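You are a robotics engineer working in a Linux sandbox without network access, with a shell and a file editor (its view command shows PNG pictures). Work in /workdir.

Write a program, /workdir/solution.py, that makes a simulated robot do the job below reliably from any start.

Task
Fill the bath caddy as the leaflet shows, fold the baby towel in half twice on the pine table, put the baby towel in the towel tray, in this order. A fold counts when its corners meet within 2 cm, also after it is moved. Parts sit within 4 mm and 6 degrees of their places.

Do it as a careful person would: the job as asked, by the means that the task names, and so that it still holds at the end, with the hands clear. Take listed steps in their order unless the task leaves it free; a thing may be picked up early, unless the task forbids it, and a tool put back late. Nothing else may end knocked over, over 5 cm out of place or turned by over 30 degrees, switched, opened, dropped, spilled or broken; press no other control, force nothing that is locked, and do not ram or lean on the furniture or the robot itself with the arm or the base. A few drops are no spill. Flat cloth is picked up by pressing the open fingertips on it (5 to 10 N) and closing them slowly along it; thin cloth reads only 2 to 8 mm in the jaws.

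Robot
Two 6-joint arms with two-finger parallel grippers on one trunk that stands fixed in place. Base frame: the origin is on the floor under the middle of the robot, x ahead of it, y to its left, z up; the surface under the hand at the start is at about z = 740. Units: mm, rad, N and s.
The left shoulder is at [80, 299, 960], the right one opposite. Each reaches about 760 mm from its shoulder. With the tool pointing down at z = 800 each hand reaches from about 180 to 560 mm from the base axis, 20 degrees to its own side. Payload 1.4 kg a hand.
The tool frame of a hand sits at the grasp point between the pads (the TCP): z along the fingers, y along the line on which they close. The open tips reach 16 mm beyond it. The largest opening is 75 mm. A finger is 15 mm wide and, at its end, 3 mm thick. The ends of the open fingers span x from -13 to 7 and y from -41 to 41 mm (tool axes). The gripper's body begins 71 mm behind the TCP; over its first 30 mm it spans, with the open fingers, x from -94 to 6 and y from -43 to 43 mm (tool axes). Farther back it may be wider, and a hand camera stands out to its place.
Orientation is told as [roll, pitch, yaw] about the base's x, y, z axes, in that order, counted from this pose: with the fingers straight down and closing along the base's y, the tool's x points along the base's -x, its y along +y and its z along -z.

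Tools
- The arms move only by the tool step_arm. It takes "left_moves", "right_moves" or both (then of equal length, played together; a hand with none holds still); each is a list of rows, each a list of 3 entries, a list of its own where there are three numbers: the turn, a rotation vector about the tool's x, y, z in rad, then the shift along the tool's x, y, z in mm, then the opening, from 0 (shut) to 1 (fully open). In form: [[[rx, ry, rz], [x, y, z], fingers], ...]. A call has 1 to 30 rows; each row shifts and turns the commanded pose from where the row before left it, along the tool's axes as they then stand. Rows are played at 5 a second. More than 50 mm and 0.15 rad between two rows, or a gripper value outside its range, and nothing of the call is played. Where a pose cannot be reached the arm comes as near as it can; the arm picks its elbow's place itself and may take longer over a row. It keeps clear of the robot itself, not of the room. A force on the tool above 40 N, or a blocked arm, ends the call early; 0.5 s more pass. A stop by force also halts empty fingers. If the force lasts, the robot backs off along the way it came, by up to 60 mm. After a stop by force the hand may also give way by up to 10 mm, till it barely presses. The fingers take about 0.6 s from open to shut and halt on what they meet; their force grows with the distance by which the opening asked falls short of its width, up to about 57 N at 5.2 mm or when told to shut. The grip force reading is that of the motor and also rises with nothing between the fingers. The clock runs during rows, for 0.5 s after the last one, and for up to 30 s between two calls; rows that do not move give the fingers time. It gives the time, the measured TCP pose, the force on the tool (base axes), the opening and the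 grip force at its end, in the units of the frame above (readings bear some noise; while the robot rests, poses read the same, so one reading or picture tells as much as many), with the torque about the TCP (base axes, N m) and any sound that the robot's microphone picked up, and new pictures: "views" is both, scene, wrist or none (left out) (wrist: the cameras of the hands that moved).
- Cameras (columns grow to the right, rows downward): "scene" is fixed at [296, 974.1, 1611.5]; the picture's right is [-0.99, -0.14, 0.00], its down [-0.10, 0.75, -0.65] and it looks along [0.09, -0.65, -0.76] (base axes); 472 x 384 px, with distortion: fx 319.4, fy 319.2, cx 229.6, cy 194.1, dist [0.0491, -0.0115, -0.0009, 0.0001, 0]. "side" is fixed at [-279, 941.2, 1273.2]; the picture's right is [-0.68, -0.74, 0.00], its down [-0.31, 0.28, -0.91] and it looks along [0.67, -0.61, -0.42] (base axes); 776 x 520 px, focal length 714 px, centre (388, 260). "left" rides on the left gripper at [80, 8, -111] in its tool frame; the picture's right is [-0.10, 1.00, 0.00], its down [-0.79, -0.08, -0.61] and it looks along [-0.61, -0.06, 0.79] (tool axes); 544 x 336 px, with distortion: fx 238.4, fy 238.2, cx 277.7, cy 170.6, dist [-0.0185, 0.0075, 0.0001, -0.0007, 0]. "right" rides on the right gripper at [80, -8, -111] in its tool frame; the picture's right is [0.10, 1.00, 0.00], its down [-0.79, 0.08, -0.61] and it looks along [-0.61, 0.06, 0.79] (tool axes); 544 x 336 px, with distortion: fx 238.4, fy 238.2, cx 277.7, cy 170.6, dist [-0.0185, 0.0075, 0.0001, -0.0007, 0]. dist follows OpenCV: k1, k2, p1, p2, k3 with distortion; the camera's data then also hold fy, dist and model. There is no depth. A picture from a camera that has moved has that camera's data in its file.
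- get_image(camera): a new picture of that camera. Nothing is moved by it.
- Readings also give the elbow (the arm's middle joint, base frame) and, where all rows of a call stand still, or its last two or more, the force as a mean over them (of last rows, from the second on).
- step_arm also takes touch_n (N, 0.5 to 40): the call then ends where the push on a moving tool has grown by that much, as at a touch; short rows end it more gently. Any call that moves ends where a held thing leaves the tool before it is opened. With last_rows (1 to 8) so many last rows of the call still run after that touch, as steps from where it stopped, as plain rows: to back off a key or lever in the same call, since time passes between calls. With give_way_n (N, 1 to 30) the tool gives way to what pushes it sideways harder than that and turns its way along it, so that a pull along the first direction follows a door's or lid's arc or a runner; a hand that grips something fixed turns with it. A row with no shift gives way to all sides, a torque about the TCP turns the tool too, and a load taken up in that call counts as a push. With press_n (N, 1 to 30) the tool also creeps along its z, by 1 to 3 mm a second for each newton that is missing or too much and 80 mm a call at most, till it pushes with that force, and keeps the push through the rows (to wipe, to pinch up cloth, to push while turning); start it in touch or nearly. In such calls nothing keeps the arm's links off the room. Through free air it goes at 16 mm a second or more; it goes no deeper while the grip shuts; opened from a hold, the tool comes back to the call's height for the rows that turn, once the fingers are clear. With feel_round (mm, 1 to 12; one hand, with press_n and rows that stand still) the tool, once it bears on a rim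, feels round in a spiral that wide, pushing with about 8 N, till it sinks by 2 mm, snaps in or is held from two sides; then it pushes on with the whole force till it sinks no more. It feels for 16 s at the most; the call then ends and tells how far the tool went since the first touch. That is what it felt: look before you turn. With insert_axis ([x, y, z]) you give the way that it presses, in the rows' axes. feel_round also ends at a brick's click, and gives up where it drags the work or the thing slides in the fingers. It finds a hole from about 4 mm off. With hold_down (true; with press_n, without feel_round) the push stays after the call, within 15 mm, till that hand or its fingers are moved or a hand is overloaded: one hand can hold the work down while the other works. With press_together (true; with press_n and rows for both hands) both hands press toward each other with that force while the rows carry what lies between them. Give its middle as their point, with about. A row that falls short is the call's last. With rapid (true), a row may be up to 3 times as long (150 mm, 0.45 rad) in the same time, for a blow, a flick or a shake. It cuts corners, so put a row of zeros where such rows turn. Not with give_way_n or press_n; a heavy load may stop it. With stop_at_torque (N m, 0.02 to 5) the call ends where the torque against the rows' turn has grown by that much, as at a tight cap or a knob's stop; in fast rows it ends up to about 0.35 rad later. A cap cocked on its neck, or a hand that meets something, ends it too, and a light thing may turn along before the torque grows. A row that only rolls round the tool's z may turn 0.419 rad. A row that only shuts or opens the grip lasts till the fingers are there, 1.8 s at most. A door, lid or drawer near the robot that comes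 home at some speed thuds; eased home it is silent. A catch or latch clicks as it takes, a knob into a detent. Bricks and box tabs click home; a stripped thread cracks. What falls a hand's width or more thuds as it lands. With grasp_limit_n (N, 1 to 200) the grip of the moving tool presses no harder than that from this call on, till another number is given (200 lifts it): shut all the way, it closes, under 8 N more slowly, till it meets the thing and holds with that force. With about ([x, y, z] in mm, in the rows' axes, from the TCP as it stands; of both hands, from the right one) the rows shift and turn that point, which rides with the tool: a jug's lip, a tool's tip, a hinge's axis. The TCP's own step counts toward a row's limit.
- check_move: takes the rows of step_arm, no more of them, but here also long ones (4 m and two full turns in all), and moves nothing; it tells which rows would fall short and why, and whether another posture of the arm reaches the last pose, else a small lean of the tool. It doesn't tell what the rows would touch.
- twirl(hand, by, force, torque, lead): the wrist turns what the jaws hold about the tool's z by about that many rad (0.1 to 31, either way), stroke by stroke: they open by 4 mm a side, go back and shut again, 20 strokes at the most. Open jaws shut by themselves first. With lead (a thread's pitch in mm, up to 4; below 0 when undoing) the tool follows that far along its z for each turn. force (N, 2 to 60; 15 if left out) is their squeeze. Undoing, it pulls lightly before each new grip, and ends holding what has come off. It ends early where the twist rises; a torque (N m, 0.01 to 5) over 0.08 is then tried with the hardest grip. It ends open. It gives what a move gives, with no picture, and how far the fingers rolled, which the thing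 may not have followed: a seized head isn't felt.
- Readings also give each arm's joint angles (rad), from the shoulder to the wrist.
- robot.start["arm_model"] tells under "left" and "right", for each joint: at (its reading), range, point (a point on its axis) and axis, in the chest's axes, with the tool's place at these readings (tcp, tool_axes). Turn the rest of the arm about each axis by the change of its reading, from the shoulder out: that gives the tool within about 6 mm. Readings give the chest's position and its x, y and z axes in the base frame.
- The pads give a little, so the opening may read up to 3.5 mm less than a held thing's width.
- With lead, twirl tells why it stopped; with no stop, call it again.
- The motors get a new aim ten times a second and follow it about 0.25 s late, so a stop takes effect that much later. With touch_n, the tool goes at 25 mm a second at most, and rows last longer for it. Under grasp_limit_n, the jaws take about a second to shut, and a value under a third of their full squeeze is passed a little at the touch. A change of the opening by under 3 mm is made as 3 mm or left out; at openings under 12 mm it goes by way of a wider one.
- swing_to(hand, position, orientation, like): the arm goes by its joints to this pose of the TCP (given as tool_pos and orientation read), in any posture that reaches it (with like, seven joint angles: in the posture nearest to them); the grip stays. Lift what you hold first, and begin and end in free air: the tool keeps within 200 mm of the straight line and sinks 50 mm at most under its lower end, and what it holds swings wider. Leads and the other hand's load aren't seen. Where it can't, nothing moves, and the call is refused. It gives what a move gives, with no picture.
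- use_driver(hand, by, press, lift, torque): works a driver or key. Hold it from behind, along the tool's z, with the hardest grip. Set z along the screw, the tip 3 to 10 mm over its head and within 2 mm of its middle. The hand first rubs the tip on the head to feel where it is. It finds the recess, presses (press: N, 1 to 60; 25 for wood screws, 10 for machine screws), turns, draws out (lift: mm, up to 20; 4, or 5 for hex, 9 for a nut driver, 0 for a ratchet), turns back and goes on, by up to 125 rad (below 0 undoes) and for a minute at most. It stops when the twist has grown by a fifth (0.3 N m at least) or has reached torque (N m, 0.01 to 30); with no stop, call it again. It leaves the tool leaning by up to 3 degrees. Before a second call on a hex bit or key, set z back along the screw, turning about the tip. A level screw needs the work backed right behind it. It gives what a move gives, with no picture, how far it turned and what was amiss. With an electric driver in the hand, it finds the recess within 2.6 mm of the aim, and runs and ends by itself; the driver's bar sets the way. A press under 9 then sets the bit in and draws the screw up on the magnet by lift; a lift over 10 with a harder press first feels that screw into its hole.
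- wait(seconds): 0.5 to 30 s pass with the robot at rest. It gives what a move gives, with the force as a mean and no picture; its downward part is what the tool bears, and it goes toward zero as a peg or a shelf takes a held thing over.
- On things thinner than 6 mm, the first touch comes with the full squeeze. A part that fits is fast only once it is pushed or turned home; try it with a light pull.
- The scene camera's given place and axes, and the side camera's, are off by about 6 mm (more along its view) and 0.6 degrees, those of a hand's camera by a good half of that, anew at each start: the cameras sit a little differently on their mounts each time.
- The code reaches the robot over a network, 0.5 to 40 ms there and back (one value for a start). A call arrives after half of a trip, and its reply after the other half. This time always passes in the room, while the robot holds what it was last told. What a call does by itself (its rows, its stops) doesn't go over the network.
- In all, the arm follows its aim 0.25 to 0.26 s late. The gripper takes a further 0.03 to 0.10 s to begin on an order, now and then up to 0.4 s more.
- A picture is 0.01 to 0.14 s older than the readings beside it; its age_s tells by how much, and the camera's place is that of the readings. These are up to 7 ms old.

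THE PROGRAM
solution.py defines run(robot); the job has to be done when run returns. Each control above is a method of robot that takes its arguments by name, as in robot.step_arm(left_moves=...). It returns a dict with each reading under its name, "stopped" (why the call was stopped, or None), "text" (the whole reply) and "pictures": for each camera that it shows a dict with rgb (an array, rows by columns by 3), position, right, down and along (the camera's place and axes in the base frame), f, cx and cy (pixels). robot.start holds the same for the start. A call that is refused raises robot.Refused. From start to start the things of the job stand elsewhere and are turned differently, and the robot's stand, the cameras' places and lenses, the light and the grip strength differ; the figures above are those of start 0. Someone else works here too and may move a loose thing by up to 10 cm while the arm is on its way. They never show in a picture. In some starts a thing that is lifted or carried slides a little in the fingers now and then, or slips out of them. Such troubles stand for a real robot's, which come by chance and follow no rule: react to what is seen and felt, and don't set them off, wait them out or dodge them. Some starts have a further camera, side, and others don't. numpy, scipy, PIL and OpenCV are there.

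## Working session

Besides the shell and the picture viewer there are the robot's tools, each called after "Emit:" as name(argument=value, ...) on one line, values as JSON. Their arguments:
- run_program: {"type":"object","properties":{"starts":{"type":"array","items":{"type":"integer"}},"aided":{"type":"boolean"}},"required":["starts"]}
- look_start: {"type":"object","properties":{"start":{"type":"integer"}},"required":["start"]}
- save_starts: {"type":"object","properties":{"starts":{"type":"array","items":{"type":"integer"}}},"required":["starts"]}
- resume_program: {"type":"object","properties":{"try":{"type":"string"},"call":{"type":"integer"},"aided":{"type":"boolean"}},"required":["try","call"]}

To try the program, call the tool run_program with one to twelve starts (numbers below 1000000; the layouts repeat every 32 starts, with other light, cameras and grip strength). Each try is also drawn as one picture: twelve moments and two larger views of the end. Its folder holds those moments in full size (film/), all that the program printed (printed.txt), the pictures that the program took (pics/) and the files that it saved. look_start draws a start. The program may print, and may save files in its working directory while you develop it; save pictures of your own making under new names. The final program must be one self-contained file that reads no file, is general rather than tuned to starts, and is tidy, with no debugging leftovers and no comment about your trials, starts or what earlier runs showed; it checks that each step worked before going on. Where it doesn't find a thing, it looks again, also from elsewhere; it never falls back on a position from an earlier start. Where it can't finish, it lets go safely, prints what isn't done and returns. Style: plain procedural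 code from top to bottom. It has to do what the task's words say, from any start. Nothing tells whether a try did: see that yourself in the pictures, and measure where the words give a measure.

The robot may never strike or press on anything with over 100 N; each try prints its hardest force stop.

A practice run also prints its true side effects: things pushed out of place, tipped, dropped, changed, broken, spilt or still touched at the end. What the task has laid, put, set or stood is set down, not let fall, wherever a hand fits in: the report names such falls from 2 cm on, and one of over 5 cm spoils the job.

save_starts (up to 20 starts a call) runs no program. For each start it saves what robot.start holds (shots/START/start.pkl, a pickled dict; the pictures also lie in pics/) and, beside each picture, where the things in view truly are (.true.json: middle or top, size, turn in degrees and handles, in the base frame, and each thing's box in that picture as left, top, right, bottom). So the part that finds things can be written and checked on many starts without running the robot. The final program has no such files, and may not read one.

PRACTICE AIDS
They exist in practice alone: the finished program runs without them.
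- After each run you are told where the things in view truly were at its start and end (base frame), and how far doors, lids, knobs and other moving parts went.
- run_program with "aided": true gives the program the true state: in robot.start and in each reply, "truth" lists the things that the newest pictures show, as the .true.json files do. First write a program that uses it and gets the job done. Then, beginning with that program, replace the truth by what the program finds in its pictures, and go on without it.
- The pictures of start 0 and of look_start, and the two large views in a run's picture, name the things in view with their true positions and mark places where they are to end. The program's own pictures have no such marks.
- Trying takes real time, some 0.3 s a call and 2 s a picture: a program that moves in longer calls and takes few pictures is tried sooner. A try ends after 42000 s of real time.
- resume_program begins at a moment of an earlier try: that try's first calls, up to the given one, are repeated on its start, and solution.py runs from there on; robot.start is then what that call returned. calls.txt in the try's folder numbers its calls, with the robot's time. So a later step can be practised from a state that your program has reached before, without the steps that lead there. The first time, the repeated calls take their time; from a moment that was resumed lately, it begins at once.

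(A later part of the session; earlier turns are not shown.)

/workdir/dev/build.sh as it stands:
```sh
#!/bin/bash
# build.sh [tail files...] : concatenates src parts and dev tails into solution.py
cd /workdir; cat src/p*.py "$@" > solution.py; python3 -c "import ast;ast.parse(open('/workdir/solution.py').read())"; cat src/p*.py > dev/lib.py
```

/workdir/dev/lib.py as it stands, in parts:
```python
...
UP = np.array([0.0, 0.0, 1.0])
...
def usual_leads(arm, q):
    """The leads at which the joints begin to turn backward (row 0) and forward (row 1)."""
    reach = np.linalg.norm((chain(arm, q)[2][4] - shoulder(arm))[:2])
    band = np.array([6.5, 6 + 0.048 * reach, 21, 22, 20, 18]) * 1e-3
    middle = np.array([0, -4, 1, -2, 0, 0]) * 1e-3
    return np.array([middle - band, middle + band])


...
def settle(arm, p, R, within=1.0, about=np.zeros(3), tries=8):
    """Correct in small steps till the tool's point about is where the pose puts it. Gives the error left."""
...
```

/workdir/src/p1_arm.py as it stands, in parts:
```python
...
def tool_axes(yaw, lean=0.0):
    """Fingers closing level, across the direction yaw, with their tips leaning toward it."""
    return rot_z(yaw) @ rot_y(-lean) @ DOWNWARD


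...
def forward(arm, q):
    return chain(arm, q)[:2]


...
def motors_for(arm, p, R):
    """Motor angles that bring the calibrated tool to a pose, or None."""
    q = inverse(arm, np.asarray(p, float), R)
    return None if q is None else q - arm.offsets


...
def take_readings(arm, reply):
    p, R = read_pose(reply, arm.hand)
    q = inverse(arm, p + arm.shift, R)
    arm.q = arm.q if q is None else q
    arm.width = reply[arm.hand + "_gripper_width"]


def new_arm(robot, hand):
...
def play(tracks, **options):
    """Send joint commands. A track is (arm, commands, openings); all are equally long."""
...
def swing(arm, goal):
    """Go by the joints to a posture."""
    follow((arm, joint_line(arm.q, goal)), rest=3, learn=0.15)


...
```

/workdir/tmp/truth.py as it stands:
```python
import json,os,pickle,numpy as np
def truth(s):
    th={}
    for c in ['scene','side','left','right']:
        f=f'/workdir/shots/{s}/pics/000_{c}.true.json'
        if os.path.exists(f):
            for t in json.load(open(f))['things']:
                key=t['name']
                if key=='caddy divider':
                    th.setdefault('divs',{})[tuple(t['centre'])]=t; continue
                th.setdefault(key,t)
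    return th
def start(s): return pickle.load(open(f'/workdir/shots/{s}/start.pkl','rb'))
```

View /workdir/tmp/a.png

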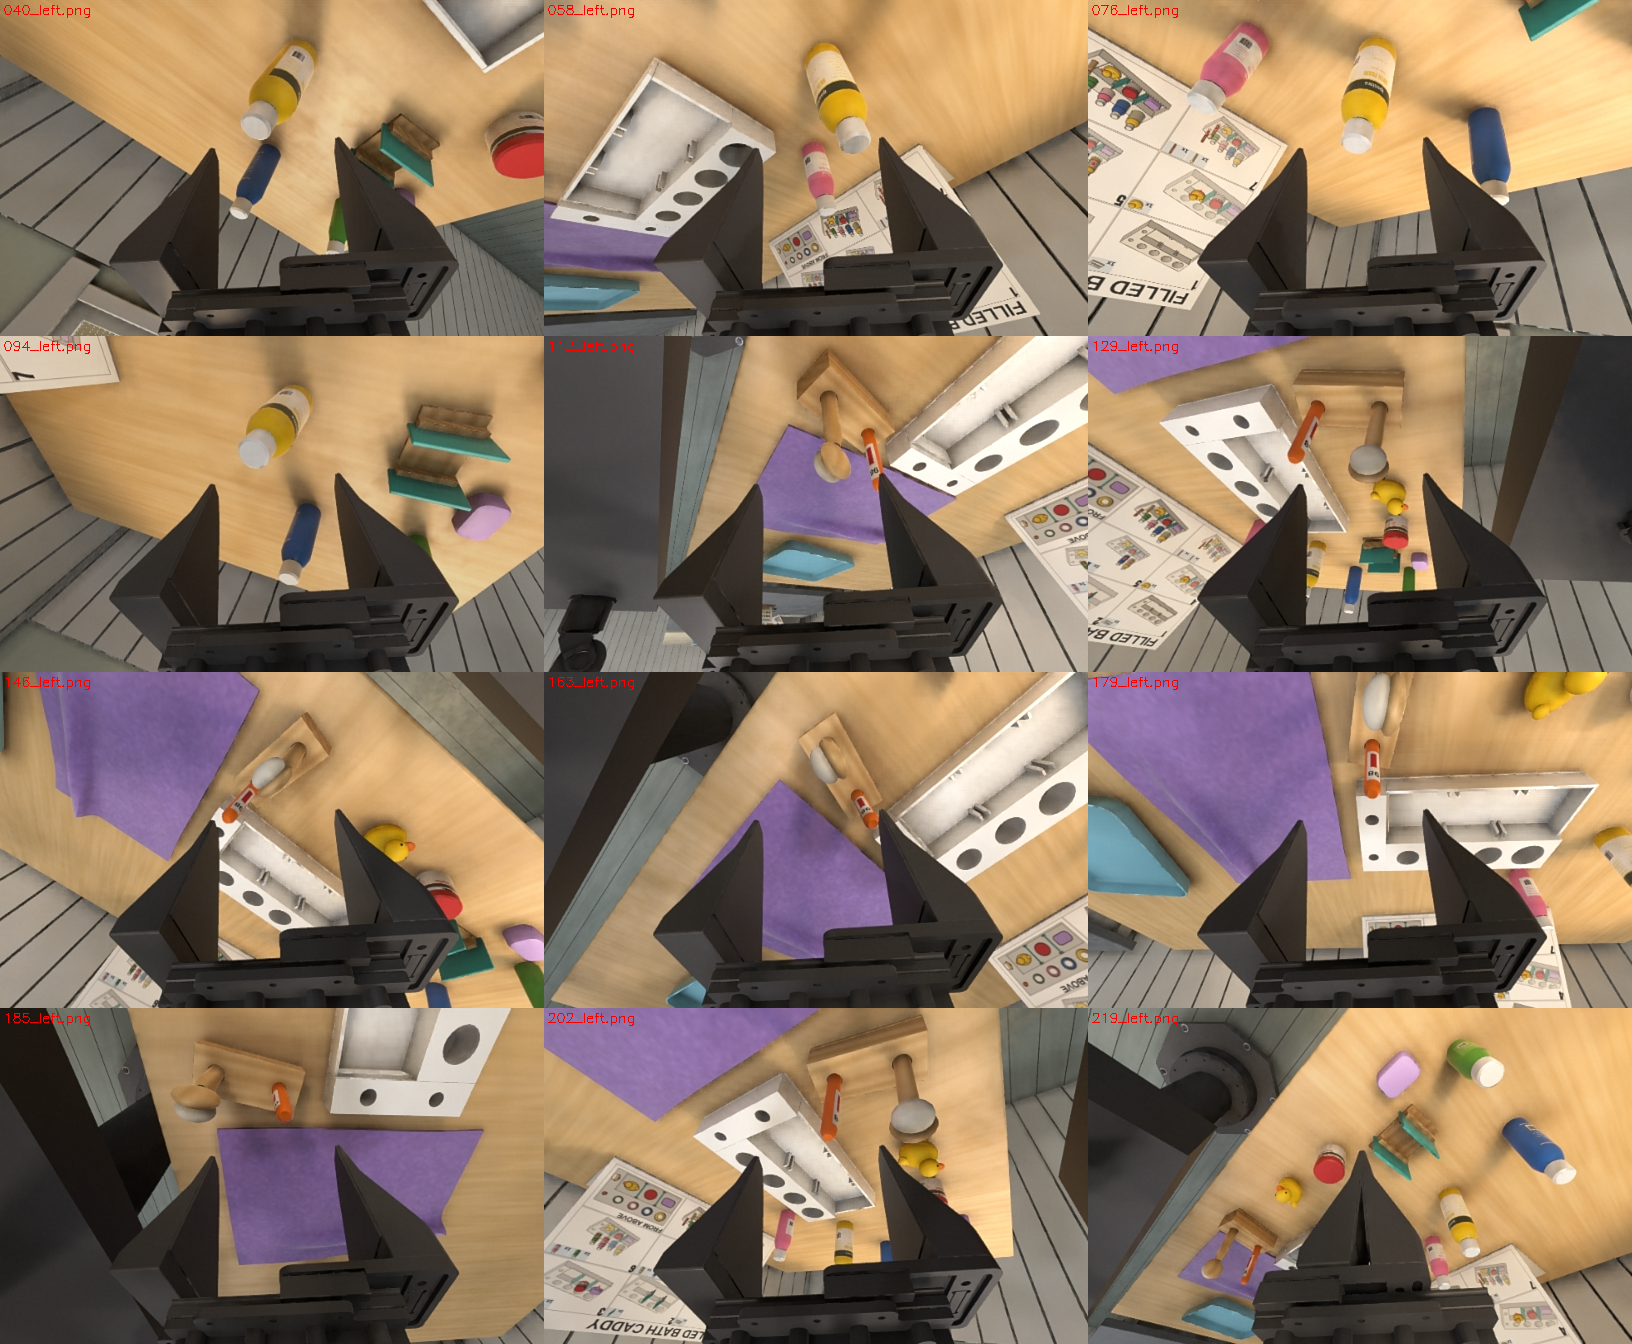

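```bash
cd /workdir; cat > dev/tail_nudge.py <<'EOF'

import pickle,time
np.set_printoptions(precision=1,suppress=True,linewidth=220)
def run(robot):
    f=open('log.txt','w');P=lambda *a:print(*a,file=f,flush=True)
    L,Rt=new_arm(robot,'left'),new_arm(robot,'right')
    swing(Rt,motors_for(Rt,[300,-330,1000],tool_axes(0,.1)))
    old=globals()['nudge']
    def cnt(a,s):
        b=a.q.copy();c=a.command.copy();old(a,s);P('step',s*1e3,'dcmd',(a.command-c)*1e3,'dq',(a.q-b)*1e3,'lead',(a.command-a.q)*1e3)
    globals()['nudge']=cnt
    for p,R in [([450,350,930],tool_axes(0,.2)),([520,280,930],tool_axes(0.3,.5)),([330,550,930],tool_axes(1.5,.2))]:
        swing(L,motors_for(L,p,R));P('goal',p,'err q',(motors_for(L,p,R)-L.q)*1e3,'lead',(L.command-L.q)*1e3)
        for k in range(2):
            b=L.q.copy();take_readings(L,robot.wait(seconds=1));P('wait',(L.q-b)*1e3)
        e=settle(L,p,R,.4,tries=8);P('left',e)
        for k in range(2):
            b=L.q.copy();take_readings(L,robot.wait(seconds=1));P('wait',(L.q-b)*1e3)
EOF
dev/build.sh dev/tail_nudge.py
```

```text
(no output)
```

Emit:
run_program(starts=[2], aided=true)

```text
start 2: the program ran to its end; ended at 53 s after 40 calls; force stops 0; side effects: none; picture: runs/008_start2/film.png
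truly, at the start (base frame, mm): bath caddy middle [464.0, 318.0, 760.0], turned -92.0 degrees; bath foam bottle middle [516.0, 555.0, 802.0], turned -66.0 degrees; shampoo bottle middle [469.0, 700.0, 799.0], turned 146.0 degrees; body milk bottle middle [608.0, 455.0, 794.0], turned -162.0 degrees; massage oil bottle middle [320.0, 694.0, 789.0], turned 178.0 degrees; caddy divider middle [361.0, 597.0, 769.0], turned -87.0 degrees; caddy divider middle [364.0, 545.0, 769.0], turned -87.0 degrees; baby soap middle [285.0, 625.0, 752.0], turned -90.0 degrees; cream jar middle [309.0, 470.0, 763.0], turned -91.0 degrees; little duck middle [300.0, 370.0, 764.0], turned 152.0 degrees; baby hairbrush middle [275.0, 222.0, 805.0], turned -104.0 degrees; bath thermometer middle [336.0, 210.0, 797.0], turned -104.0 degrees; baby towel middle [433.0, 31.0, 745.0], its own corners [[263.0, 159.0, 743.0], [266.0, -101.0, 743.0], [602.0, -75.0, 743.0], [602.0, 152.0, 743.0]], 94% lying open; pine table top [595.0, 200.0, 740.0], turned -90.0 degrees; towel tray top [483.0, -239.0, 744.0], turned -100.0 degrees; slotted block middle [363.0, 571.0, 750.0], turned -87.0 degrees
truly, at the end (base frame, mm): bath caddy middle [464.0, 318.0, 760.0], turned -92.0 degrees; bath foam bottle middle [516.0, 555.0, 802.0], turned -66.0 degrees; shampoo bottle middle [469.0, 700.0, 799.0], turned 146.0 degrees; body milk bottle middle [608.0, 455.0, 794.0], turned -162.0 degrees; massage oil bottle middle [320.0, 694.0, 789.0], turned 178.0 degrees; caddy divider middle [361.0, 597.0, 769.0], turned -87.0 degrees; caddy divider middle [364.0, 545.0, 769.0], turned -87.0 degrees; baby soap middle [285.0, 625.0, 752.0], turned -90.0 degrees; cream jar middle [309.0, 470.0, 763.0], turned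 -91.0 degrees; little duck middle [300.0, 370.0, 764.0], turned 152.0 degrees; baby hairbrush middle [275.0, 222.0, 805.0], turned -104.0 degrees; bath thermometer middle [336.0, 210.0, 797.0], turned -104.0 degrees; baby towel middle [433.0, 31.0, 745.0], its own corners [[263.0, 159.0, 743.0], [266.0, -101.0, 743.0], [602.0, -75.0, 743.0], [602.0, 152.0, 743.0]], 94% lying open; pine table top [595.0, 200.0, 740.0], turned -90.0 degrees; towel tray top [483.0, -239.0, 744.0], turned -100.0 degrees; slotted block middle [363.0, 571.0, 750.0], turned -87.0 degrees
```

```bash
cd /workdir; cat runs/008_start2/log.txt
```

```text
goal [450, 350, 930] err q [ 9.8  5.4  2.6  0.2 -7.6 11.8] lead [  3.3  26.8 -17.4 -23.8  12.4  -6.2]
wait [ 0.1 -2.   2.9 -2.9  0.2  0. ]
wait [0. 0. 0. 0. 0. 0.]
step [10.9  9.  -0.7  1.9 -6.5 11. ] dcmd [ 13.8   9.   -0.7  38.7 -35.5  32.9] dq [  4.3   3.9   1.3   2.6 -11.1   9.3] lead [ 12.7  33.8 -22.3  15.2 -12.2  17.3]
step [ 7.8  4.6 -0.8  0.   0.   0. ] dcmd [ 7.8  4.6 -0.8  0.   0.   0. ] dq [10.8  8.8 -1.8  1.2  0.2  0.9] lead [  9.8  29.7 -21.2  14.1 -12.4  16.3]
step [-3.  -3.5 -0.2  0.   0.   0. ] dcmd [-17.6 -56.7   0.    0.    0.    0. ] dq [-6.3 -2.5 -3.   2.5 -0.5  0.6] lead [ -1.6 -24.5 -18.2  11.6 -11.9  15.7]
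step [-0.3 -2.6  0.4  0.   0.   0. ] dcmd [ 0.  -2.6  0.   0.   0.   0. ] dq [-0.2 -0.4  1.  -0.6 -0.  -0.2] lead [ -1.3 -26.6 -19.2  12.2 -11.9  15.9]
step [-0.  -2.7 -0.   0.   0.   0. ] dcmd [ 0.  -2.7  0.   0.   0.   0. ] dq [ 0.2 -1.7  0.2 -0.4  0.9  3.1] lead [ -1.6 -27.6 -19.4  12.6 -12.8  12.8]
step [-0.3 -1.3  0.2  0.   0.   0. ] dcmd [ 0.  -1.3  0.   0.   0.   0. ] dq [-0.1  0.8 -1.2  0.4 -0.  -0.1] lead [ -1.5 -29.7 -18.2  12.2 -12.8  12.8]
step [-0.3 -2.   1.   0.   0.   0. ] dcmd [ 0.  -2.  37.2  0.   0.   0. ] dq [ 0.3 -3.2  7.8  0.5  0.6  1.4] lead [ -1.8 -28.5  11.2  11.7 -13.4  11.4]
step [-0.5  1.6 -6.5  0.   0.   0. ] dcmd [ -0.5  54.  -34.6   0.    0.    0. ] dq [-0.9  2.8 -5.9 -2.  -1.5 -1. ] lead [ -1.4  22.7 -17.5  13.7 -11.8  12.5]
left [-0.2 -0.  -0.4]
wait [ 0.   0.   0.3 -0.4  0.   0. ]
wait [0. 0. 0. 0. 0. 0.]
goal [520, 280, 930] err q [ -1.5   1.1 -10.4   7.3   2.7   0.8] lead [ -8.   23.4  11.6 -16.7 -17.3 -17.2]
wait [0. 0. 0. 0. 0. 0.]
wait [0. 0. 0. 0. 0. 0.]
step [-4.8 -0.7 -4.3  0.   0.   0. ] dcmd [ -4.8 -48.9 -32.8   0.    0.    0. ] dq [-7.2 -3.9 -0.9  0.9 -4.  -3.8] lead [ -5.7 -21.7 -20.2 -17.6 -13.3 -13.4]
step [ 2.   1.  -4.9  0.   0.   0. ] dcmd [12.9 40.5 -4.9  0.   0.   0. ] dq [ 4.6  2.3  1.4 -3.6 -0.2 -0.4] lead [  2.7  16.5 -26.5 -14.  -13.1 -13. ]
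step [ 0.2 -1.  -2.8  0.   0.   0. ] dcmd [  0.  -43.1  -2.8   0.    0.    0. ] dq [ 1.6 -2.4 -1.6  0.3 -1.5 -1.4] lead [  1.  -24.1 -27.7 -14.2 -11.6 -11.6]
step [-0.2  3.6 -9.8  8.8  7.2  4.9] dcmd [ 0.  45.3 -9.8 39.7 35.7 31.6] dq [ -0.3   1.8 -12.5   7.3   9.7   8.3] lead [  1.3  19.4 -25.   18.1  14.4  11.7]
step [ 0.1  4.5  2.7  3.5  0.1 -0.5] dcmd [ 0.   4.5 45.   3.5  0.   0. ] dq [-0.8  2.  12.6  2.4  0.5  0.7] lead [ 2.  21.9  7.4 19.1 13.8 11. ]
step [ 1.2  2.1 -8.1  0.   0.   0. ] dcmd [  1.7   2.1 -37.2   0.    0.    0. ] dq [  0.3   0.3 -11.1   8.8  -0.5   0.6] lead [  3.4  23.7 -18.7  10.3  14.3  10.3]
step [ 1.1  6.9 -6.5  0.   0.   0. ] dcmd [ 1.1  6.9 -6.5  0.   0.   0. ] dq [ 0.4  2.9 -2.7 -0.3  0.2  0.3] lead [  4.1  27.7 -22.5  10.6  14.2  10. ]
step [ 1.   4.  -3.6  0.   0.   0. ] dcmd [ 1.   4.  -3.6  0.   0.   0. ] dq [-0.1  4.5 -2.5  0.6 -1.3 -0.6] lead [  5.3  27.2 -23.6  10.   15.5  10.6]
left [0.5 0.4 0.6]
wait [0. 0. 0. 0. 0. 0.]
wait [0. 0. 0. 0. 0. 0.]
goal [330, 550, 930] err q [ -3.3   3.6 -13.4   2.   -3.4   3.7] lead [  3.2 -24.4   8.6  22.   16.6 -14.3]
wait [-0.1 -0.2  0.3  0.2 -0.3 -2.1]
wait [0. 0. 0. 0. 0. 0.]
step [ -2.    2.3 -13.4   3.1  -1.4   4.3] dcmd [-10.9  42.  -38.9   3.1 -34.6  31.5] dq [-4.3  2.7  1.   0.7 -4.9  7. ] lead [ -3.2  15.2 -31.6  24.3 -12.9  12.3]
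step [  0.    2.  -15.4   2.6   0.5   0.3] dcmd [  0.    2.  -15.4   2.6   0.    0. ] dq [  0.6   0.4 -24.    9.1   1.1   3.5] lead [ -3.9  16.8 -23.   17.8 -14.    8.8]
step [-0.8  6.8  1.7  0.   0.   0. ] dcmd [-0.8  6.8 42.2  0.   0.   0. ] dq [-0.3 -1.1  6.6  3.2 -2.2 -2.5] lead [ -4.4  24.7  12.7  14.6 -11.8  11.2]
step [-1.5 10.5 -6.9  0.   0.   0. ] dcmd [ -1.5  10.5 -39.    0.    0.    0. ] dq [ 0.8 16.  -8.1  2.1  0.8  4.4] lead [ -6.7  19.2 -18.2  12.6 -12.7   6.8]
step [ -2.3 -13.   10.4 -12.4   0.8  -5.8] dcmd [ -2.3 -55.4  38.1 -45.3  30.2 -28.2] dq [ -1.7  -4.4   5.6 -16.8   5.7  -5.6] lead [ -7.3 -31.8  14.4 -15.9  11.9 -15.8]
step [  0.1 -13.1   7.9   0.    0.    0. ] dcmd [  0.  -13.1   7.9   0.    0.    0. ] dq [-0.4 -7.8  1.2  1.9 -0.8 -1.7] lead [ -6.9 -37.1  21.1 -17.8  12.6 -14. ]
step [ 0.4 -4.5  5.2  0.   0.   0. ] dcmd [ 0.  -4.5  5.2  0.   0.   0. ] dq [-0.4 -6.3  9.   0.2 -0.2 -0.7] lead [ -6.5 -35.3  17.3 -18.   12.9 -13.3]
step [ 0.9  1.9 -4.   0.   0.   0. ] dcmd [ 12.6  51.  -35.9   0.    0.    0. ] dq [ 5.6  1.8  1.3 -5.2  0.9  0.9] lead [  0.5  13.9 -19.9 -12.8  11.9 -14.2]
left [ 0.7 -0.3  0.4]
wait [0. 0. 0. 0. 0. 0.]
wait [0. 0. 0. 0. 0. 0.]
```

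```bash
cd /workdir; cat > dev/tail_nudge.py <<'EOF'

import pickle,time
np.set_printoptions(precision=1,suppress=True,linewidth=220)
def run(robot):
    f=open('log.txt','w');P=lambda *a:print(*a,file=f,flush=True)
    L,Rt=new_arm(robot,'left'),new_arm(robot,'right')
    swing(Rt,motors_for(Rt,[300,-330,1000],tool_axes(0,.1)))
    rng=np.random.default_rng(0)
    r=robot.wait(seconds=.5);P({k:v for k,v in r.items() if k not in('pictures','truth')})
    for p0,R in [([450,350,930],tool_axes(0,.2)),([520,280,930],tool_axes(0.3,.5)),([330,550,930],tool_axes(1.5,.2))]:
      p0=np.array(p0,float);swing(L,motors_for(L,p0,R))
      for mode in ['r2','r5','r10','d12','d24']:
        p=p0+rng.uniform(-15,15,3);goal=motors_for(L,p,R);corr=np.zeros(6);P(mode)
        for it in range(5):
            U=usual_leads(L,goal)
            if mode[0]=='r':
                d=goal-motors_for(L,p+12*UP,R);s=np.where(d>=0,1,-1);d=s*np.maximum(np.abs(d),.015)
                fw=np.where(s>0,U[1],U[0]);bw=np.where(s>0,U[0],U[1]);n=int(mode[1:])
                cmds=[goal-d+bw+corr]*2+[goal-d+d*k/n+fw+corr for k in range(n+1)]+[goal+fw+corr]*2
            else:
                n=int(mode[1:]);mid=U.mean(0);band=(U[1]-U[0])/2
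                cmds=[goal+mid+corr+band*(-1)**k*(2.2-1.6*k/n) for k in range(n)]+[goal+mid+corr]
            play([(L,[(c,1.) for c in cmds])])
            e=goal-L.q;P('  ',e*1e3,' mm',p-forward(L,L.q)[0],' corr',corr*1e3);corr=corr+e
EOF
dev/build.sh dev/tail_nudge.py
```

```text
(no output)
```

Emit:
run_program(starts=[2], aided=true)

```text
start 2: the program ran to its end; ended at 402 s after 95 calls; force stops 0; side effects: none; picture: runs/009_start2/film.png
truly, at the start (base frame, mm): bath caddy middle [464.0, 318.0, 760.0], turned -92.0 degrees; bath foam bottle middle [516.0, 555.0, 802.0], turned -66.0 degrees; shampoo bottle middle [469.0, 700.0, 799.0], turned 146.0 degrees; body milk bottle middle [608.0, 455.0, 794.0], turned -162.0 degrees; massage oil bottle middle [320.0, 694.0, 789.0], turned 178.0 degrees; caddy divider middle [361.0, 597.0, 769.0], turned -87.0 degrees; caddy divider middle [364.0, 545.0, 769.0], turned -87.0 degrees; baby soap middle [285.0, 625.0, 752.0], turned -90.0 degrees; cream jar middle [309.0, 470.0, 763.0], turned -91.0 degrees; little duck middle [300.0, 370.0, 764.0], turned 152.0 degrees; baby hairbrush middle [275.0, 222.0, 805.0], turned -104.0 degrees; bath thermometer middle [336.0, 210.0, 797.0], turned -104.0 degrees; baby towel middle [433.0, 31.0, 745.0], its own corners [[263.0, 159.0, 743.0], [266.0, -101.0, 743.0], [602.0, -75.0, 743.0], [602.0, 152.0, 743.0]], 94% lying open; pine table top [595.0, 200.0, 740.0], turned -90.0 degrees; towel tray top [483.0, -239.0, 744.0], turned -100.0 degrees; slotted block middle [363.0, 571.0, 750.0], turned -87.0 degrees
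truly, at the end (base frame, mm): bath caddy middle [464.0, 318.0, 760.0], turned -92.0 degrees; bath foam bottle middle [516.0, 555.0, 802.0], turned -66.0 degrees; shampoo bottle middle [469.0, 700.0, 799.0], turned 146.0 degrees; body milk bottle middle [608.0, 455.0, 794.0], turned -162.0 degrees; massage oil bottle middle [320.0, 694.0, 789.0], turned 178.0 degrees; caddy divider middle [361.0, 597.0, 769.0], turned -87.0 degrees; caddy divider middle [364.0, 545.0, 769.0], turned -87.0 degrees; baby soap middle [285.0, 625.0, 752.0], turned -90.0 degrees; cream jar middle [309.0, 470.0, 763.0], turned -91.0 degrees; little duck middle [300.0, 370.0, 764.0], turned 152.0 degrees; baby hairbrush middle [275.0, 222.0, 805.0], turned -104.0 degrees; bath thermometer middle [336.0, 210.0, 797.0], turned -104.0 degrees; baby towel middle [433.0, 31.0, 745.0], its own corners [[263.0, 159.0, 743.0], [266.0, -101.0, 743.0], [602.0, -75.0, 743.0], [602.0, 152.0, 743.0]], 94% lying open; pine table top [595.0, 200.0, 740.0], turned -90.0 degrees; towel tray top [483.0, -239.0, 744.0], turned -100.0 degrees; slotted block middle [363.0, 571.0, 750.0], turned -87.0 degrees
```

```bash
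cd /workdir; cat runs/009_start2/log.txt
```

```text
{'stopped': None, 'text': 't: 4.4\nleft_tool_pos: [176.8, 537.0, 965.2]\nleft_orientation: [0.005, -0.007, 0.014]\nleft_force: [0.6, 0.7, -0.6]\nleft_mean force: [-0.05, -0.02, -0.12]\nleft_ft_torque: [0.01, 0.0, 0.02]\nleft_gripper_width: 74.9\nleft_finger_force: 0.1\nleft_joint angles: [-0.977, 0.051, 0.0, 1.831, 1.251, 1.569, -0.963]\nleft_elbow: [78.9, 328.1, 1224.0]\nright_tool_pos: [298.5, -331.0, 998.5]\nright_orientation: [0.0, -0.093, 0.004]\nright_force: [7.2, 0.3, 3.8]\nright_mean force: [6.81, 0.72, 3.66]\nright_ft_torque: [-0.09, 0.14, -0.09]\nright_gripper_width: 74.9\nright_finger_force: 0.1\nright_joint angles: [-0.115, -0.037, 0.0, 1.777, 1.309, 1.56, -0.117]\nright_elbow: [70.1, -301.0, 1224.0]\nchest position: [0.1, 0.2, 960.0]\nchest axes: [[1.0, 0.0, 0.0], [0.0, 1.0, 0.0], [0.0, 0.0, 1.0]]', 't': 4.4, 'left_tool_pos': [176.8, 537.0, 965.2], 'left_orientation': [0.005, -0.007, 0.014], 'left_force': [0.6, 0.7, -0.6], 'left_mean force': [-0.05, -0.02, -0.12], 'left_ft_torque': [0.01, 0.0, 0.02], 'left_gripper_width': 74.9, 'left_finger_force': 0.1, 'left_joint angles': [-0.977, 0.051, 0.0, 1.831, 1.251, 1.569, -0.963], 'left_elbow': [78.9, 328.1, 1224.0], 'right_tool_pos': [298.5, -331.0, 998.5], 'right_orientation': [0.0, -0.093, 0.004], 'right_force': [7.2, 0.3, 3.8], 'right_mean force': [6.81, 0.72, 3.66], 'right_ft_torque': [-0.09, 0.14, -0.09], 'right_gripper_width': 74.9, 'right_finger_force': 0.1, 'right_joint angles': [-0.115, -0.037, 0.0, 1.777, 1.309, 1.56, -0.117], 'right_elbow': [70.1, -301.0, 1224.0], 'chest position': [0.1, 0.2, 960.0], 'chest axes': [[1.0, 0.0, 0.0], [0.0, 1.0, 0.0], [0.0, 0.0, 1.0]]}
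r2
   [ 2.1  5.1 -9.7  8.2 -4.2 -8.6]  mm [0.3 1.2 0.5]  corr [0. 0. 0. 0. 0. 0.]
   [-5.9 -2.9 -4.5 -0.9 -1.7 -3. ]  mm [ 1.8 -2.   2.2]  corr [ 2.1  5.1 -9.7  8.2 -4.2 -8.6]
   [ 4.7  5.9 -9.1 11.5  3.1  4.8]  mm [-0.7  1.5  0. ]  corr [ -3.8   2.2 -14.2   7.3  -5.9 -11.7]
   [ -1.4  -6.8  16.  -12.1   1.6  -3.4]  mm [-1.1 -1.1 -1.5]  corr [  0.9   8.1 -23.3  18.9  -2.8  -6.9]
   [ 0.9 -2.9  6.3 -6.4 -0.5  5.7]  mm [-0.1  0.7 -0.5]  corr [ -0.5   1.3  -7.2   6.8  -1.1 -10.3]
r5
   [  2.7   7.7 -13.2   9.7   0.3  -5. ]  mm [0.8 0.9 0.6]  corr [0. 0. 0. 0. 0. 0.]
   [-1.2 -0.9  1.4 -1.7 -1.1 -1.2]  mm [ 0.1 -0.3 -0. ]  corr [  2.7   7.7 -13.2   9.7   0.3  -5. ]
   [-1.4 -2.7  5.2 -4.2 -5.1 -1.4]  mm [-0.3  0.2 -0.3]  corr [  1.6   6.8 -11.8   8.   -0.7  -6.2]
   [ 2.  -1.4 -3.2  7.1  3.1  2. ]  mm [-0.9  0.2  1.3]  corr [ 0.2  4.1 -6.7  3.8 -5.8 -7.6]
   [ 2.5  0.2 -1.3 -1.2  4.5  0.4]  mm [0.6 0.3 0.3]  corr [ 2.1  2.6 -9.8 10.8 -2.7 -5.6]
r10
   [ 2.2  6.8 -7.4  2.9 -4.7 -6.6]  mm [ 0.8  1.5 -0.7]  corr [0. 0. 0. 0. 0. 0.]
   [ 0.1 -7.5  6.8 -4.5 -0.9  1.9]  mm [-0.5  0.2  1.1]  corr [ 2.2  6.8 -7.4  2.9 -4.7 -6.6]
   [  0.6   5.9 -13.   13.4   2.3   0.7]  mm [-0.  -0.1  1. ]  corr [ 2.2 -0.7 -0.6 -1.6 -5.6 -4.8]
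   [ -0.7  -2.9   3.5 -10.7   0.7  -3.9]  mm [ 1.8 -0.3  0.2]  corr [  2.8   5.3 -13.5  11.8  -3.4  -4. ]
   [3.5 0.6 2.6 0.9 0.5 5.5]  mm [-1.1  1.4 -0.9]  corr [  2.1   2.4 -10.    1.1  -2.7  -7.9]
d12
   [-1.3 -6.6 -9.6 -5.9  0.9 -1.9]  mm [ 4.5 -0.1  5. ]  corr [0. 0. 0. 0. 0. 0.]
   [ 3.7 10.   4.4  1.8 -0.1  1.2]  mm [-2.2  1.3 -5. ]  corr [-1.3 -6.6 -9.6 -5.9  0.9 -1.9]
   [-1.8 -2.3  4.  -1.5 -5.3 -5.7]  mm [-0.6 -0.2 -0.1]  corr [ 2.4  3.4 -5.2 -4.1  0.8 -0.7]
   [-1.7 -6.5 -0.4  1.6  5.9  0.2]  mm [ 0.3 -1.6  2.6]  corr [ 0.5  1.1 -1.2 -5.6 -4.5 -6.5]
   [ 1.  -1.5  7.5 -6.2 -1.4  2.9]  mm [-0.5  0.7 -1.3]  corr [-1.1 -5.4 -1.6 -4.   1.4 -6.3]
d24
   [ 1.5  3.4  1.3 -5.6  1.4 -3.4]  mm [ 0.9  0.3 -1.6]  corr [0. 0. 0. 0. 0. 0.]
   [-2.2  2.8 -7.4  1.5  0.2 -0.2]  mm [ 1.5 -0.8  0.8]  corr [ 1.5  3.4  1.3 -5.6  1.4 -3.4]
   [ 1.1 -1.2  0.9  8.4  0.1 -0.7]  mm [-2.3  0.2  0.2]  corr [-0.7  6.3 -6.1 -4.1  1.6 -3.7]
   [ 1.5  4.4 -6.9 -0.5  0.2 -0.5]  mm [1.7 0.7 0.1]  corr [ 0.5  5.  -5.2  4.3  1.7 -4.4]
   [-1.9 -2.4 -2.5 -3.1 -0.7  2.9]  mm [ 1.5 -0.4  1.6]  corr [  2.    9.4 -12.    3.8   1.9  -4.9]
r2
   [  2.1   8.4 -19.3  11.7  -5.8  -7.1]  mm [2.4 1.5 1.8]  corr [0. 0. 0. 0. 0. 0.]
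   [ 2.  -9.1 11.1 -2.5  4.6 -0.8]  mm [-2.1  0.2  0.4]  corr [  2.1   8.4 -19.3  11.7  -5.8  -7.1]
   [-0.7  6.  -2.3 -4.8 -3.3 -1.3]  mm [ 1.6  0.1 -1.5]  corr [ 4.1 -0.7 -8.2  9.2 -1.2 -7.9]
   [-0.6  5.2 -5.3 -0.   3.8  1.3]  mm [ 1.3 -0.9 -0.6]  corr [  3.3   5.3 -10.4   4.5  -4.5  -9.2]
   [ 5.1  2.6 -1.5  0.7 -2.1  4.1]  mm [ 0.2  2.8 -0.7]  corr [  2.8  10.5 -15.8   4.4  -0.7  -7.9]
r5
   [  4.8  13.  -25.4  15.   -4.4  -4.1]  mm [3.3 2.5 1.4]  corr [0. 0. 0. 0. 0. 0.]
   [-1.7 -0.1  0.1 -0.  -3.  -1.5]  mm [-0.  -0.3  0. ]  corr [  4.8  13.  -25.4  15.   -4.4  -4.1]
   [-3.3 -7.2  9.9 -8.7  1.6 -1.9]  mm [-0.5 -1.8  0.5]  corr [  3.2  12.9 -25.3  15.   -7.4  -5.6]
   [ 5.1 -0.6  7.9 -2.6 -1.1  3.6]  mm [-1.5  2.8 -2.1]  corr [ -0.2   5.7 -15.4   6.3  -5.8  -7.5]
   [-2.2  2.6 -1.1  2.4  1.2 -0.9]  mm [-0.4 -1.2 -1. ]  corr [ 4.9  5.1 -7.5  3.7 -6.9 -3.8]
r10
   [  3.4   4.8 -14.4   9.6  -3.3  -5.8]  mm [1.6 1.7 1.9]  corr [0. 0. 0. 0. 0. 0.]
   [ 0.3  2.1 -1.4  3.5 -3.2 -1.4]  mm [-0.5  0.6 -0.7]  corr [  3.4   4.8 -14.4   9.6  -3.3  -5.8]
   [-1.9  0.7 -7.3  3.4  0.1 -1.1]  mm [ 1.1 -1.   1.8]  corr [  3.6   7.  -15.8  13.2  -6.5  -7.2]
   [ 1.  -1.8  4.6 -1.   4.2  2.4]  mm [-1.  -0.1 -0.7]  corr [  1.7   7.6 -23.   16.5  -6.4  -8.3]
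   [ 0.8 -0.1 -1.7 -4.6 -0.1  0.9]  mm [1.5 0.3 0.9]  corr [  2.8   5.8 -18.5  15.5  -2.2  -6. ]
d12
   [-0.2 -3.6 -9.2  6.2  0.4 -3.4]  mm [ 1.  -0.4  4.1]  corr [0. 0. 0. 0. 0. 0.]
   [-2.5  6.1 -6.2 -5.2 -3.1 -1.2]  mm [ 2.7 -0.9 -0.3]  corr [-0.2 -3.6 -9.2  6.2  0.4 -3.4]
   [ 0.3 -4.5  8.8  1.8  1.2  0.9]  mm [-2.5  0.2 -1. ]  corr [ -2.7   2.5 -15.4   1.   -2.7  -4.6]
   [ 3.5  1.3 -9.  -2.7 -1.1 -1.2]  mm [3.  1.5 2.5]  corr [-2.3 -2.  -6.7  2.7 -1.5 -3.7]
   [-1.2 10.1 -2.9  9.9  0.5  0.2]  mm [-1.7 -0.5 -4.3]  corr [  1.2  -0.7 -15.6   0.   -2.7  -4.9]
d24
   [ -1.8  -4.  -12.9   4.5  -4.3  -3.9]  mm [ 2.4 -0.4  5.7]  corr [0. 0. 0. 0. 0. 0.]
   [ 2.9  3.   8.7 -0.3  1.   0.6]  mm [-2.2  1.4 -4.2]  corr [ -1.8  -4.  -12.9   4.5  -4.3  -3.9]
   [ -3.2   8.7 -14.2   4.4   0.    0.9]  mm [ 2.3 -1.6  0.3]  corr [ 1.1 -1.  -4.2  4.2 -3.3 -3.3]
   [-0.7 -9.9  4.4 -3.4  1.  -0.9]  mm [-0.1 -0.5  3.3]  corr [ -2.1   7.7 -18.4   8.6  -3.2  -2.5]
   [ 0.6  6.  10.2 -0.3 -2.9 -3.9]  mm [-2.6  0.8 -6. ]  corr [ -2.8  -2.2 -14.    5.2  -2.2  -3.3]
r2
   [ 3.   0.4 -8.1  8.8  0.2 -8. ]  mm [-0.2  0.9  1.9]  corr [0. 0. 0. 0. 0. 0.]
   [-4.6  2.6  1.7 -4.3 -4.5 -6.5]  mm [ 1.3 -0.4 -1.3]  corr [ 3.   0.4 -8.1  8.8  0.2 -8. ]
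   [ 3.7 -3.2 -2.9  1.6  0.4  7.1]  mm [-0.7  1.4  1.9]  corr [ -1.7   3.   -6.4   4.5  -4.2 -14.5]
   [-5.2 -0.7  9.5 -4.5 -3.2 -6.6]  mm [ 0.1 -2.1 -2.1]  corr [ 2.  -0.2 -9.3  6.1 -3.8 -7.4]
   [-1.  -3.   2.7  2.7 -1.1 -2.3]  mm [-0.7 -1.   0.4]  corr [ -3.2  -0.9   0.2   1.7  -7.  -14. ]
r5
   [  0.1   1.6  -5.9   7.9  -2.5 -11.2]  mm [-0.1  0.1  0.9]  corr [0. 0. 0. 0. 0. 0.]
   [-1.4 -4.6 -0.8  1.4 -0.1 -1.8]  mm [ 0.4 -0.3  1.8]  corr [  0.1   1.6  -5.9   7.9  -2.5 -11.2]
   [-0.9  4.9  0.6 -2.  -0.9  4.5]  mm [ 0.  -0.  -1.9]  corr [ -1.3  -3.   -6.7   9.3  -2.6 -13. ]
   [ -1.2  -9.7  13.5 -12.5  -5.3  -5. ]  mm [-0.4  0.1  0. ]  corr [-2.2  1.9 -6.1  7.3 -3.4 -8.5]
   [ -0.8   7.5 -11.7  10.2   5.4  -0.7]  mm [ 1.2 -0.5  0.3]  corr [ -3.4  -7.8   7.4  -5.2  -8.8 -13.5]
r10
   [ -0.7  -6.2   0.2   5.4  -0.9 -11.4]  mm [-0.3 -1.   2.1]  corr [0. 0. 0. 0. 0. 0.]
   [-0.1  2.3 -1.9  1.6 -4.  -2.3]  mm [-0.3  0.5 -0.4]  corr [ -0.7  -6.2   0.2   5.4  -0.9 -11.4]
   [ 2.7 -1.2  4.2 -4.9  3.8  5.9]  mm [-0.4  0.4 -0.6]  corr [ -0.7  -3.9  -1.6   7.   -4.9 -13.7]
   [-2.2  2.6 -1.3  0.2 -0.2 -5.3]  mm [ 1.  -0.4 -0.6]  corr [ 2.  -5.1  2.5  2.2 -1.1 -7.8]
   [-1.7 -2.8  4.2 -3.2 -2.5  6.4]  mm [-0.3 -0.3 -0.1]  corr [ -0.3  -2.5   1.2   2.4  -1.3 -13.1]
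d12
   [-1.1 -4.1 11.9 -9.4  3.4 -6.8]  mm [ 0.3 -1.4 -1.5]  corr [0. 0. 0. 0. 0. 0.]
   [-2.5 -2.7  0.1  0.7 -4.1  0.7]  mm [ 0.  -0.3  0.9]  corr [-1.1 -4.1 11.9 -9.4  3.4 -6.8]
   [ 1.6  2.3  4.2 -0.7  2.5 -0.2]  mm [-0.9 -0.7 -1.8]  corr [-3.6 -6.7 12.  -8.7 -0.7 -6. ]
   [ -0.5  -3.9 -20.8   8.2  -0.9   2.6]  mm [2.8 2.8 6.6]  corr [-2.  -4.4 16.2 -9.3  1.8 -6.3]
   [ 1.7  6.6 10.3 -1.7 -0.7  0.6]  mm [-2.5 -1.4 -4.9]  corr [-2.6 -8.3 -4.7 -1.1  0.9 -3.7]
d24
   [ 0.5 -1.3 11.2 -1.7  4.5 -6.5]  mm [-1.3 -2.3 -2.4]  corr [0. 0. 0. 0. 0. 0.]
   [-1.2 -7.5 -2.2 -3.4 -0.6  3.5]  mm [1.3 0.9 3.1]  corr [ 0.5 -1.3 11.2 -1.7  4.5 -6.5]
   [ 1.6  1.7 -6.9  0.5  0.6 -1.7]  mm [1.  1.5 1.1]  corr [-0.7 -8.8  9.  -5.2  3.9 -3. ]
   [-0.6  7.9  1.2  0.4 -1.4 -2.9]  mm [-0.4 -0.5 -3.1]  corr [ 0.9 -7.1  2.2 -4.6  4.5 -4.8]
   [-3.6 -3.6  5.6  0.3  1.9 -0.9]  mm [ 0.  -2.3 -0.2]  corr [ 0.3  0.8  3.3 -4.2  3.1 -7.6]
```

```bash
cd /workdir; cat dev/kin.py | head -60; cat > tmp/t1.py <<'EOF'
import sys;sys.path[:0]=['tmp','dev']
from truth import *
from lib import *
np.set_printoptions(precision=2,suppress=True,linewidth=220)
class Rb: pass
E=[]
for s in range(40):
    r=Rb();r.start=start(s)
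    a=new_arm(r,'left');j=np.array(r.start['left_joint angles'])
    c=np.array([-j[0],j[1],j[3],j[4],j[5]-np.pi/2,j[6]])
    if s<12: print((a.q-c)*1e3,(a.q+c)[4:]*1e3, r.start['left_orientation'],r.start['left_tool_pos'],r.start['pictures']['left']['position'],r.start['pictures']['left']['right'])
EOF
python3 tmp/t1.py
```

```text
import numpy as np
from scipy.spatial.transform import Rotation as Rot
R0=np.diag([-1.,1,-1])
SIDE={'left':1,'right':-1}
LO=np.array([-2.5,-1.53589,0.03491,-1.53589,-1.53589,-2.05949]);HI=np.array([2.5,2.05949,3.05433,1.53589,1.53589,2.05949])
def rx(a): c,s=np.cos(a),np.sin(a); return np.array([[1,0,0],[0,c,-s],[0,s,c]])
def ry(a): c,s=np.cos(a),np.sin(a); return np.array([[c,0,s],[0,1,0],[-s,0,c]])
def rz(a): c,s=np.cos(a),np.sin(a); return np.array([[c,-s,0],[s,c,0],[0,0,1]])
TCP=np.array([44.,0,166.3])
def joints(r,h):
    q=r[h+'_joint angles']; s=-SIDE[h]
    return np.array([s*q[0],q[1],q[3],q[4],s*(q[5]-np.pi/2),s*q[6]])
def fk(q,h,full=False):
    p0=np.array([60.,300*SIDE[h],960]); A=rz(q[0]); p1=p0+A@[20,0,0]
    B=A@ry(q[1]); p2=p1+B@[0,0,264]; C=B@ry(q[2]); p3=p2+C@[-60,0,245]
    D=C@ry(q[3]); p4=p3+D@[0,0,74]; R=D@rx(q[4])@rz(q[5])
    if full: return p4+R@TCP,R,[p0,p1,p2,p3,p4,p4],[A[:,2],A[:,1],A[:,1],A[:,1],D[:,0],R[:,2]]
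    return p4+R@TCP,R
def ik(p,R,h):
    w=p-R@TCP-[60.,300*SIDE[h],960]
    q0=np.arctan2(w[1],w[0]); M=rz(-q0)@R
    s=np.arctan2(M[0,2],M[2,2])%(2*np.pi); N=ry(-s)@M
    q4=np.arctan2(-N[1,2],N[2,2]); q5=np.arctan2(-N[0,1],N[0,0])
    u=np.hypot(w[0],w[1])-20-74*np.sin(s); v=w[2]-74*np.cos(s)
    L=np.hypot(60,245); c=(u*u+v*v-264**2-L*L)/(2*264*L)
    if abs(c)>1: return None
    e=np.arccos(c); q1=np.arctan2(u,v)-np.arctan2(L*np.sin(e),264+L*np.cos(e)); q2=e+np.arctan2(60,245)
    return np.array([q0,q1,q2,s-q1-q2,q4,q5])
def margin(q): return -1 if q is None else min((q-LO).min(),(HI-q).min())
def pose(r,h): return np.array(r[h+'_tool_pos'],float), Rot.from_euler('xyz',r[h+'_orientation']).as_matrix()@R0
def ori(yaw,pitch=0,roll=0): return rz(yaw)@ry(-pitch)@rx(roll)@R0
def rows(p,R,p2,R2,g,step=40):
    rv=Rot.from_matrix(R.T@R2).as_rotvec()
    n=int(max(1,np.ceil(np.linalg.norm(p2-p)/step),np.ceil(np.linalg.norm(rv)/0.13)))
    out=[]
    for k in range(n):
        Rk=R@Rot.from_rotvec(rv*k/n).as_matrix()
        out.append([list(rv/n),list(Rk.T@(p2-p)/n),g])
    return out
[   0.55   -0.43    0.64   -0.36  -38.94 -127.46] [-0.53 -1.46] [0.019, -0.012, -0.005] [279.2, 285.2, 986.2] [ 197.7  291.9 1096.4] [0.1  0.99 0.02]
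[   0.92   -0.3    -0.04   -0.29  -20.43 1898.85] [-0.02  0.85] [-0.002, 0.014, 0.016] [170.6, 525.9, 1000.5] [  92.1  533.2 1112.5] [ 0.08  1.   -0.  ]
[  -0.11    0.43   -0.69    1.89    3.04 1925.87] [-0.55 -0.13] [0.005, -0.005, 0.014] [176.7, 537.0, 965.3] [  95.8  543.8 1075.4] [0.08 1.   0.01]
[   0.58   -0.42    0.28    0.2    -3.49 1748.58] [0.92 0.58] [0.002, 0.0, 0.014] [192.1, 516.5, 962.7] [ 112.2  523.4 1073.4] [0.08 1.   0.  ]
[  -0.6    -1.23    1.42   -0.99   10.43 1929.42] [ 0.84 -0.58] [-0.007, -0.002, 0.011] [171.3, 527.1, 963.1] [  90.9  535.4 1073.7] [ 0.09  1.   -0.01]
[  -0.2     0.47    0.36    0.64   -3.33 2010.79] [1.07 0.79] [0.01, -0.005, 0.017] [161.2, 537.5, 1017.9] [  80.7  543.4 1128.4] [0.08 1.   0.01]
[  -0.36    1.2     0.99   -0.66  -24.71 2036.47] [-0.3   0.47] [-0.007, 0.019, 0.012] [153.2, 532.3, 963.6] [  75.   540.4 1075.7] [ 0.08  1.   -0.01]
[   0.75    0.27   -1.02   -1.25  -33.   2062.9 ] [-0.59  0.9 ] [0.016, 0.01, 0.016] [154.0, 544.2, 965.6] [  74.9  549.4 1077.4] [0.08 1.   0.01]
[   0.81   -0.63    0.06    0.21  -24.58 2038.87] [-0.18  0.87] [0.009, 0.009, 0.012] [155.6, 536.9, 986.0] [  76.6  543.3 1097.5] [0.09 1.   0.01]
[  0.72  -0.18   1.06  -0.23 -42.12 870.82] [0.29 0.82] [0.024, -0.002, -0.009] [276.6, 422.7, 1005.0] [ 196.4  429.  1116. ] [0.11 0.99 0.03]
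[  0.35  -0.18   0.46  -1.58  32.04 950.33] [0.44 0.33] [-0.009, -0.018, 0.01] [307.6, 450.3, 965.3] [ 225.5  458.7 1074.4] [ 0.09  1.   -0.01]
[   0.45    0.11   -0.93   -0.5   -37.74 1867.62] [ 0.67 -0.38] [0.019, 0.009, 0.016] [176.1, 528.2, 1024.4] [  96.9  533.1 1136. ] [0.08 1.   0.02]
```

```bash
cd /workdir; cat > dev/tail_nudge.py <<'EOF'

import pickle,time
np.set_printoptions(precision=1,suppress=True,linewidth=220)
def jr(r):
    j=np.array(r['left_joint angles']);return np.array([-j[0],j[1],j[3],j[4],np.pi/2-j[5],-j[6]])
def run(robot):
    f=open('log.txt','w');P=lambda *a:print(*a,file=f,flush=True)
    L,Rt=new_arm(robot,'left'),new_arm(robot,'right')
    swing(Rt,motors_for(Rt,[300,-330,1000],tool_axes(0,.1)))
    for p,R in [([450,350,930],tool_axes(0,.2)),([330,550,930],tool_axes(1.5,.2))]:
      p=np.array(p,float);swing(L,motors_for(L,p,R));goal=motors_for(L,p,R)
      for mode in ['r5','r3','h']:
        P(mode)
        for it in range(8):
            U=usual_leads(L,goal)
            if mode[0]=='r':
                d=goal-motors_for(L,p+(12 if mode=='r5' else 40)*UP,R);s=np.where(d>=0,1,-1);d=s*np.maximum(np.abs(d),.02)
                fw=np.where(s>0,U[1],U[0]);bw=np.where(s>0,U[0],U[1]);n=int(mode[1:])
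                cmds=[goal-d+bw]*3+[goal-d+d*k/n+fw for k in range(n+1)]+[goal+fw]*4
            else: cmds=[L.command]*4
            r=play([(L,[(c,1.) for c in cmds])])
            P('  ',(goal-L.q)*1e3,(goal-jr(r))*1e3,' mm',p-forward(L,L.q)[0],p-forward(L,jr(r))[0],r['left_mean force'],r['left_ft_torque'])
        P('lead',(L.command-goal)*1e3)
EOF
dev/build.sh dev/tail_nudge.py
```

```text
(no output)
```

Emit:
run_program(starts=[2], aided=true)

```text
start 2: the program ran to its end; ended at 133 s after 51 calls; force stops 0; side effects: none; picture: runs/010_start2/film.png
truly, at the start (base frame, mm): bath caddy middle [464.0, 318.0, 760.0], turned -92.0 degrees; bath foam bottle middle [516.0, 555.0, 802.0], turned -66.0 degrees; shampoo bottle middle [469.0, 700.0, 799.0], turned 146.0 degrees; body milk bottle middle [608.0, 455.0, 794.0], turned -162.0 degrees; massage oil bottle middle [320.0, 694.0, 789.0], turned 178.0 degrees; caddy divider middle [361.0, 597.0, 769.0], turned -87.0 degrees; caddy divider middle [364.0, 545.0, 769.0], turned -87.0 degrees; baby soap middle [285.0, 625.0, 752.0], turned -90.0 degrees; cream jar middle [309.0, 470.0, 763.0], turned -91.0 degrees; little duck middle [300.0, 370.0, 764.0], turned 152.0 degrees; baby hairbrush middle [275.0, 222.0, 805.0], turned -104.0 degrees; bath thermometer middle [336.0, 210.0, 797.0], turned -104.0 degrees; baby towel middle [433.0, 31.0, 745.0], its own corners [[263.0, 159.0, 743.0], [266.0, -101.0, 743.0], [602.0, -75.0, 743.0], [602.0, 152.0, 743.0]], 94% lying open; pine table top [595.0, 200.0, 740.0], turned -90.0 degrees; towel tray top [483.0, -239.0, 744.0], turned -100.0 degrees; slotted block middle [363.0, 571.0, 750.0], turned -87.0 degrees
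truly, at the end (base frame, mm): bath caddy middle [464.0, 318.0, 760.0], turned -92.0 degrees; bath foam bottle middle [516.0, 555.0, 802.0], turned -66.0 degrees; shampoo bottle middle [469.0, 700.0, 799.0], turned 146.0 degrees; body milk bottle middle [608.0, 455.0, 794.0], turned -162.0 degrees; massage oil bottle middle [320.0, 694.0, 789.0], turned 178.0 degrees; caddy divider middle [361.0, 597.0, 769.0], turned -87.0 degrees; caddy divider middle [364.0, 545.0, 769.0], turned -87.0 degrees; baby soap middle [285.0, 625.0, 752.0], turned -90.0 degrees; cream jar middle [309.0, 470.0, 763.0], turned -91.0 degrees; little duck middle [300.0, 370.0, 764.0], turned 152.0 degrees; baby hairbrush middle [275.0, 222.0, 805.0], turned -104.0 degrees; bath thermometer middle [336.0, 210.0, 797.0], turned -104.0 degrees; baby towel middle [433.0, 31.0, 745.0], its own corners [[263.0, 159.0, 743.0], [266.0, -101.0, 743.0], [602.0, -75.0, 743.0], [602.0, 152.0, 743.0]], 94% lying open; pine table top [595.0, 200.0, 740.0], turned -90.0 degrees; towel tray top [483.0, -239.0, 744.0], turned -100.0 degrees; slotted block middle [363.0, 571.0, 750.0], turned -87.0 degrees
```

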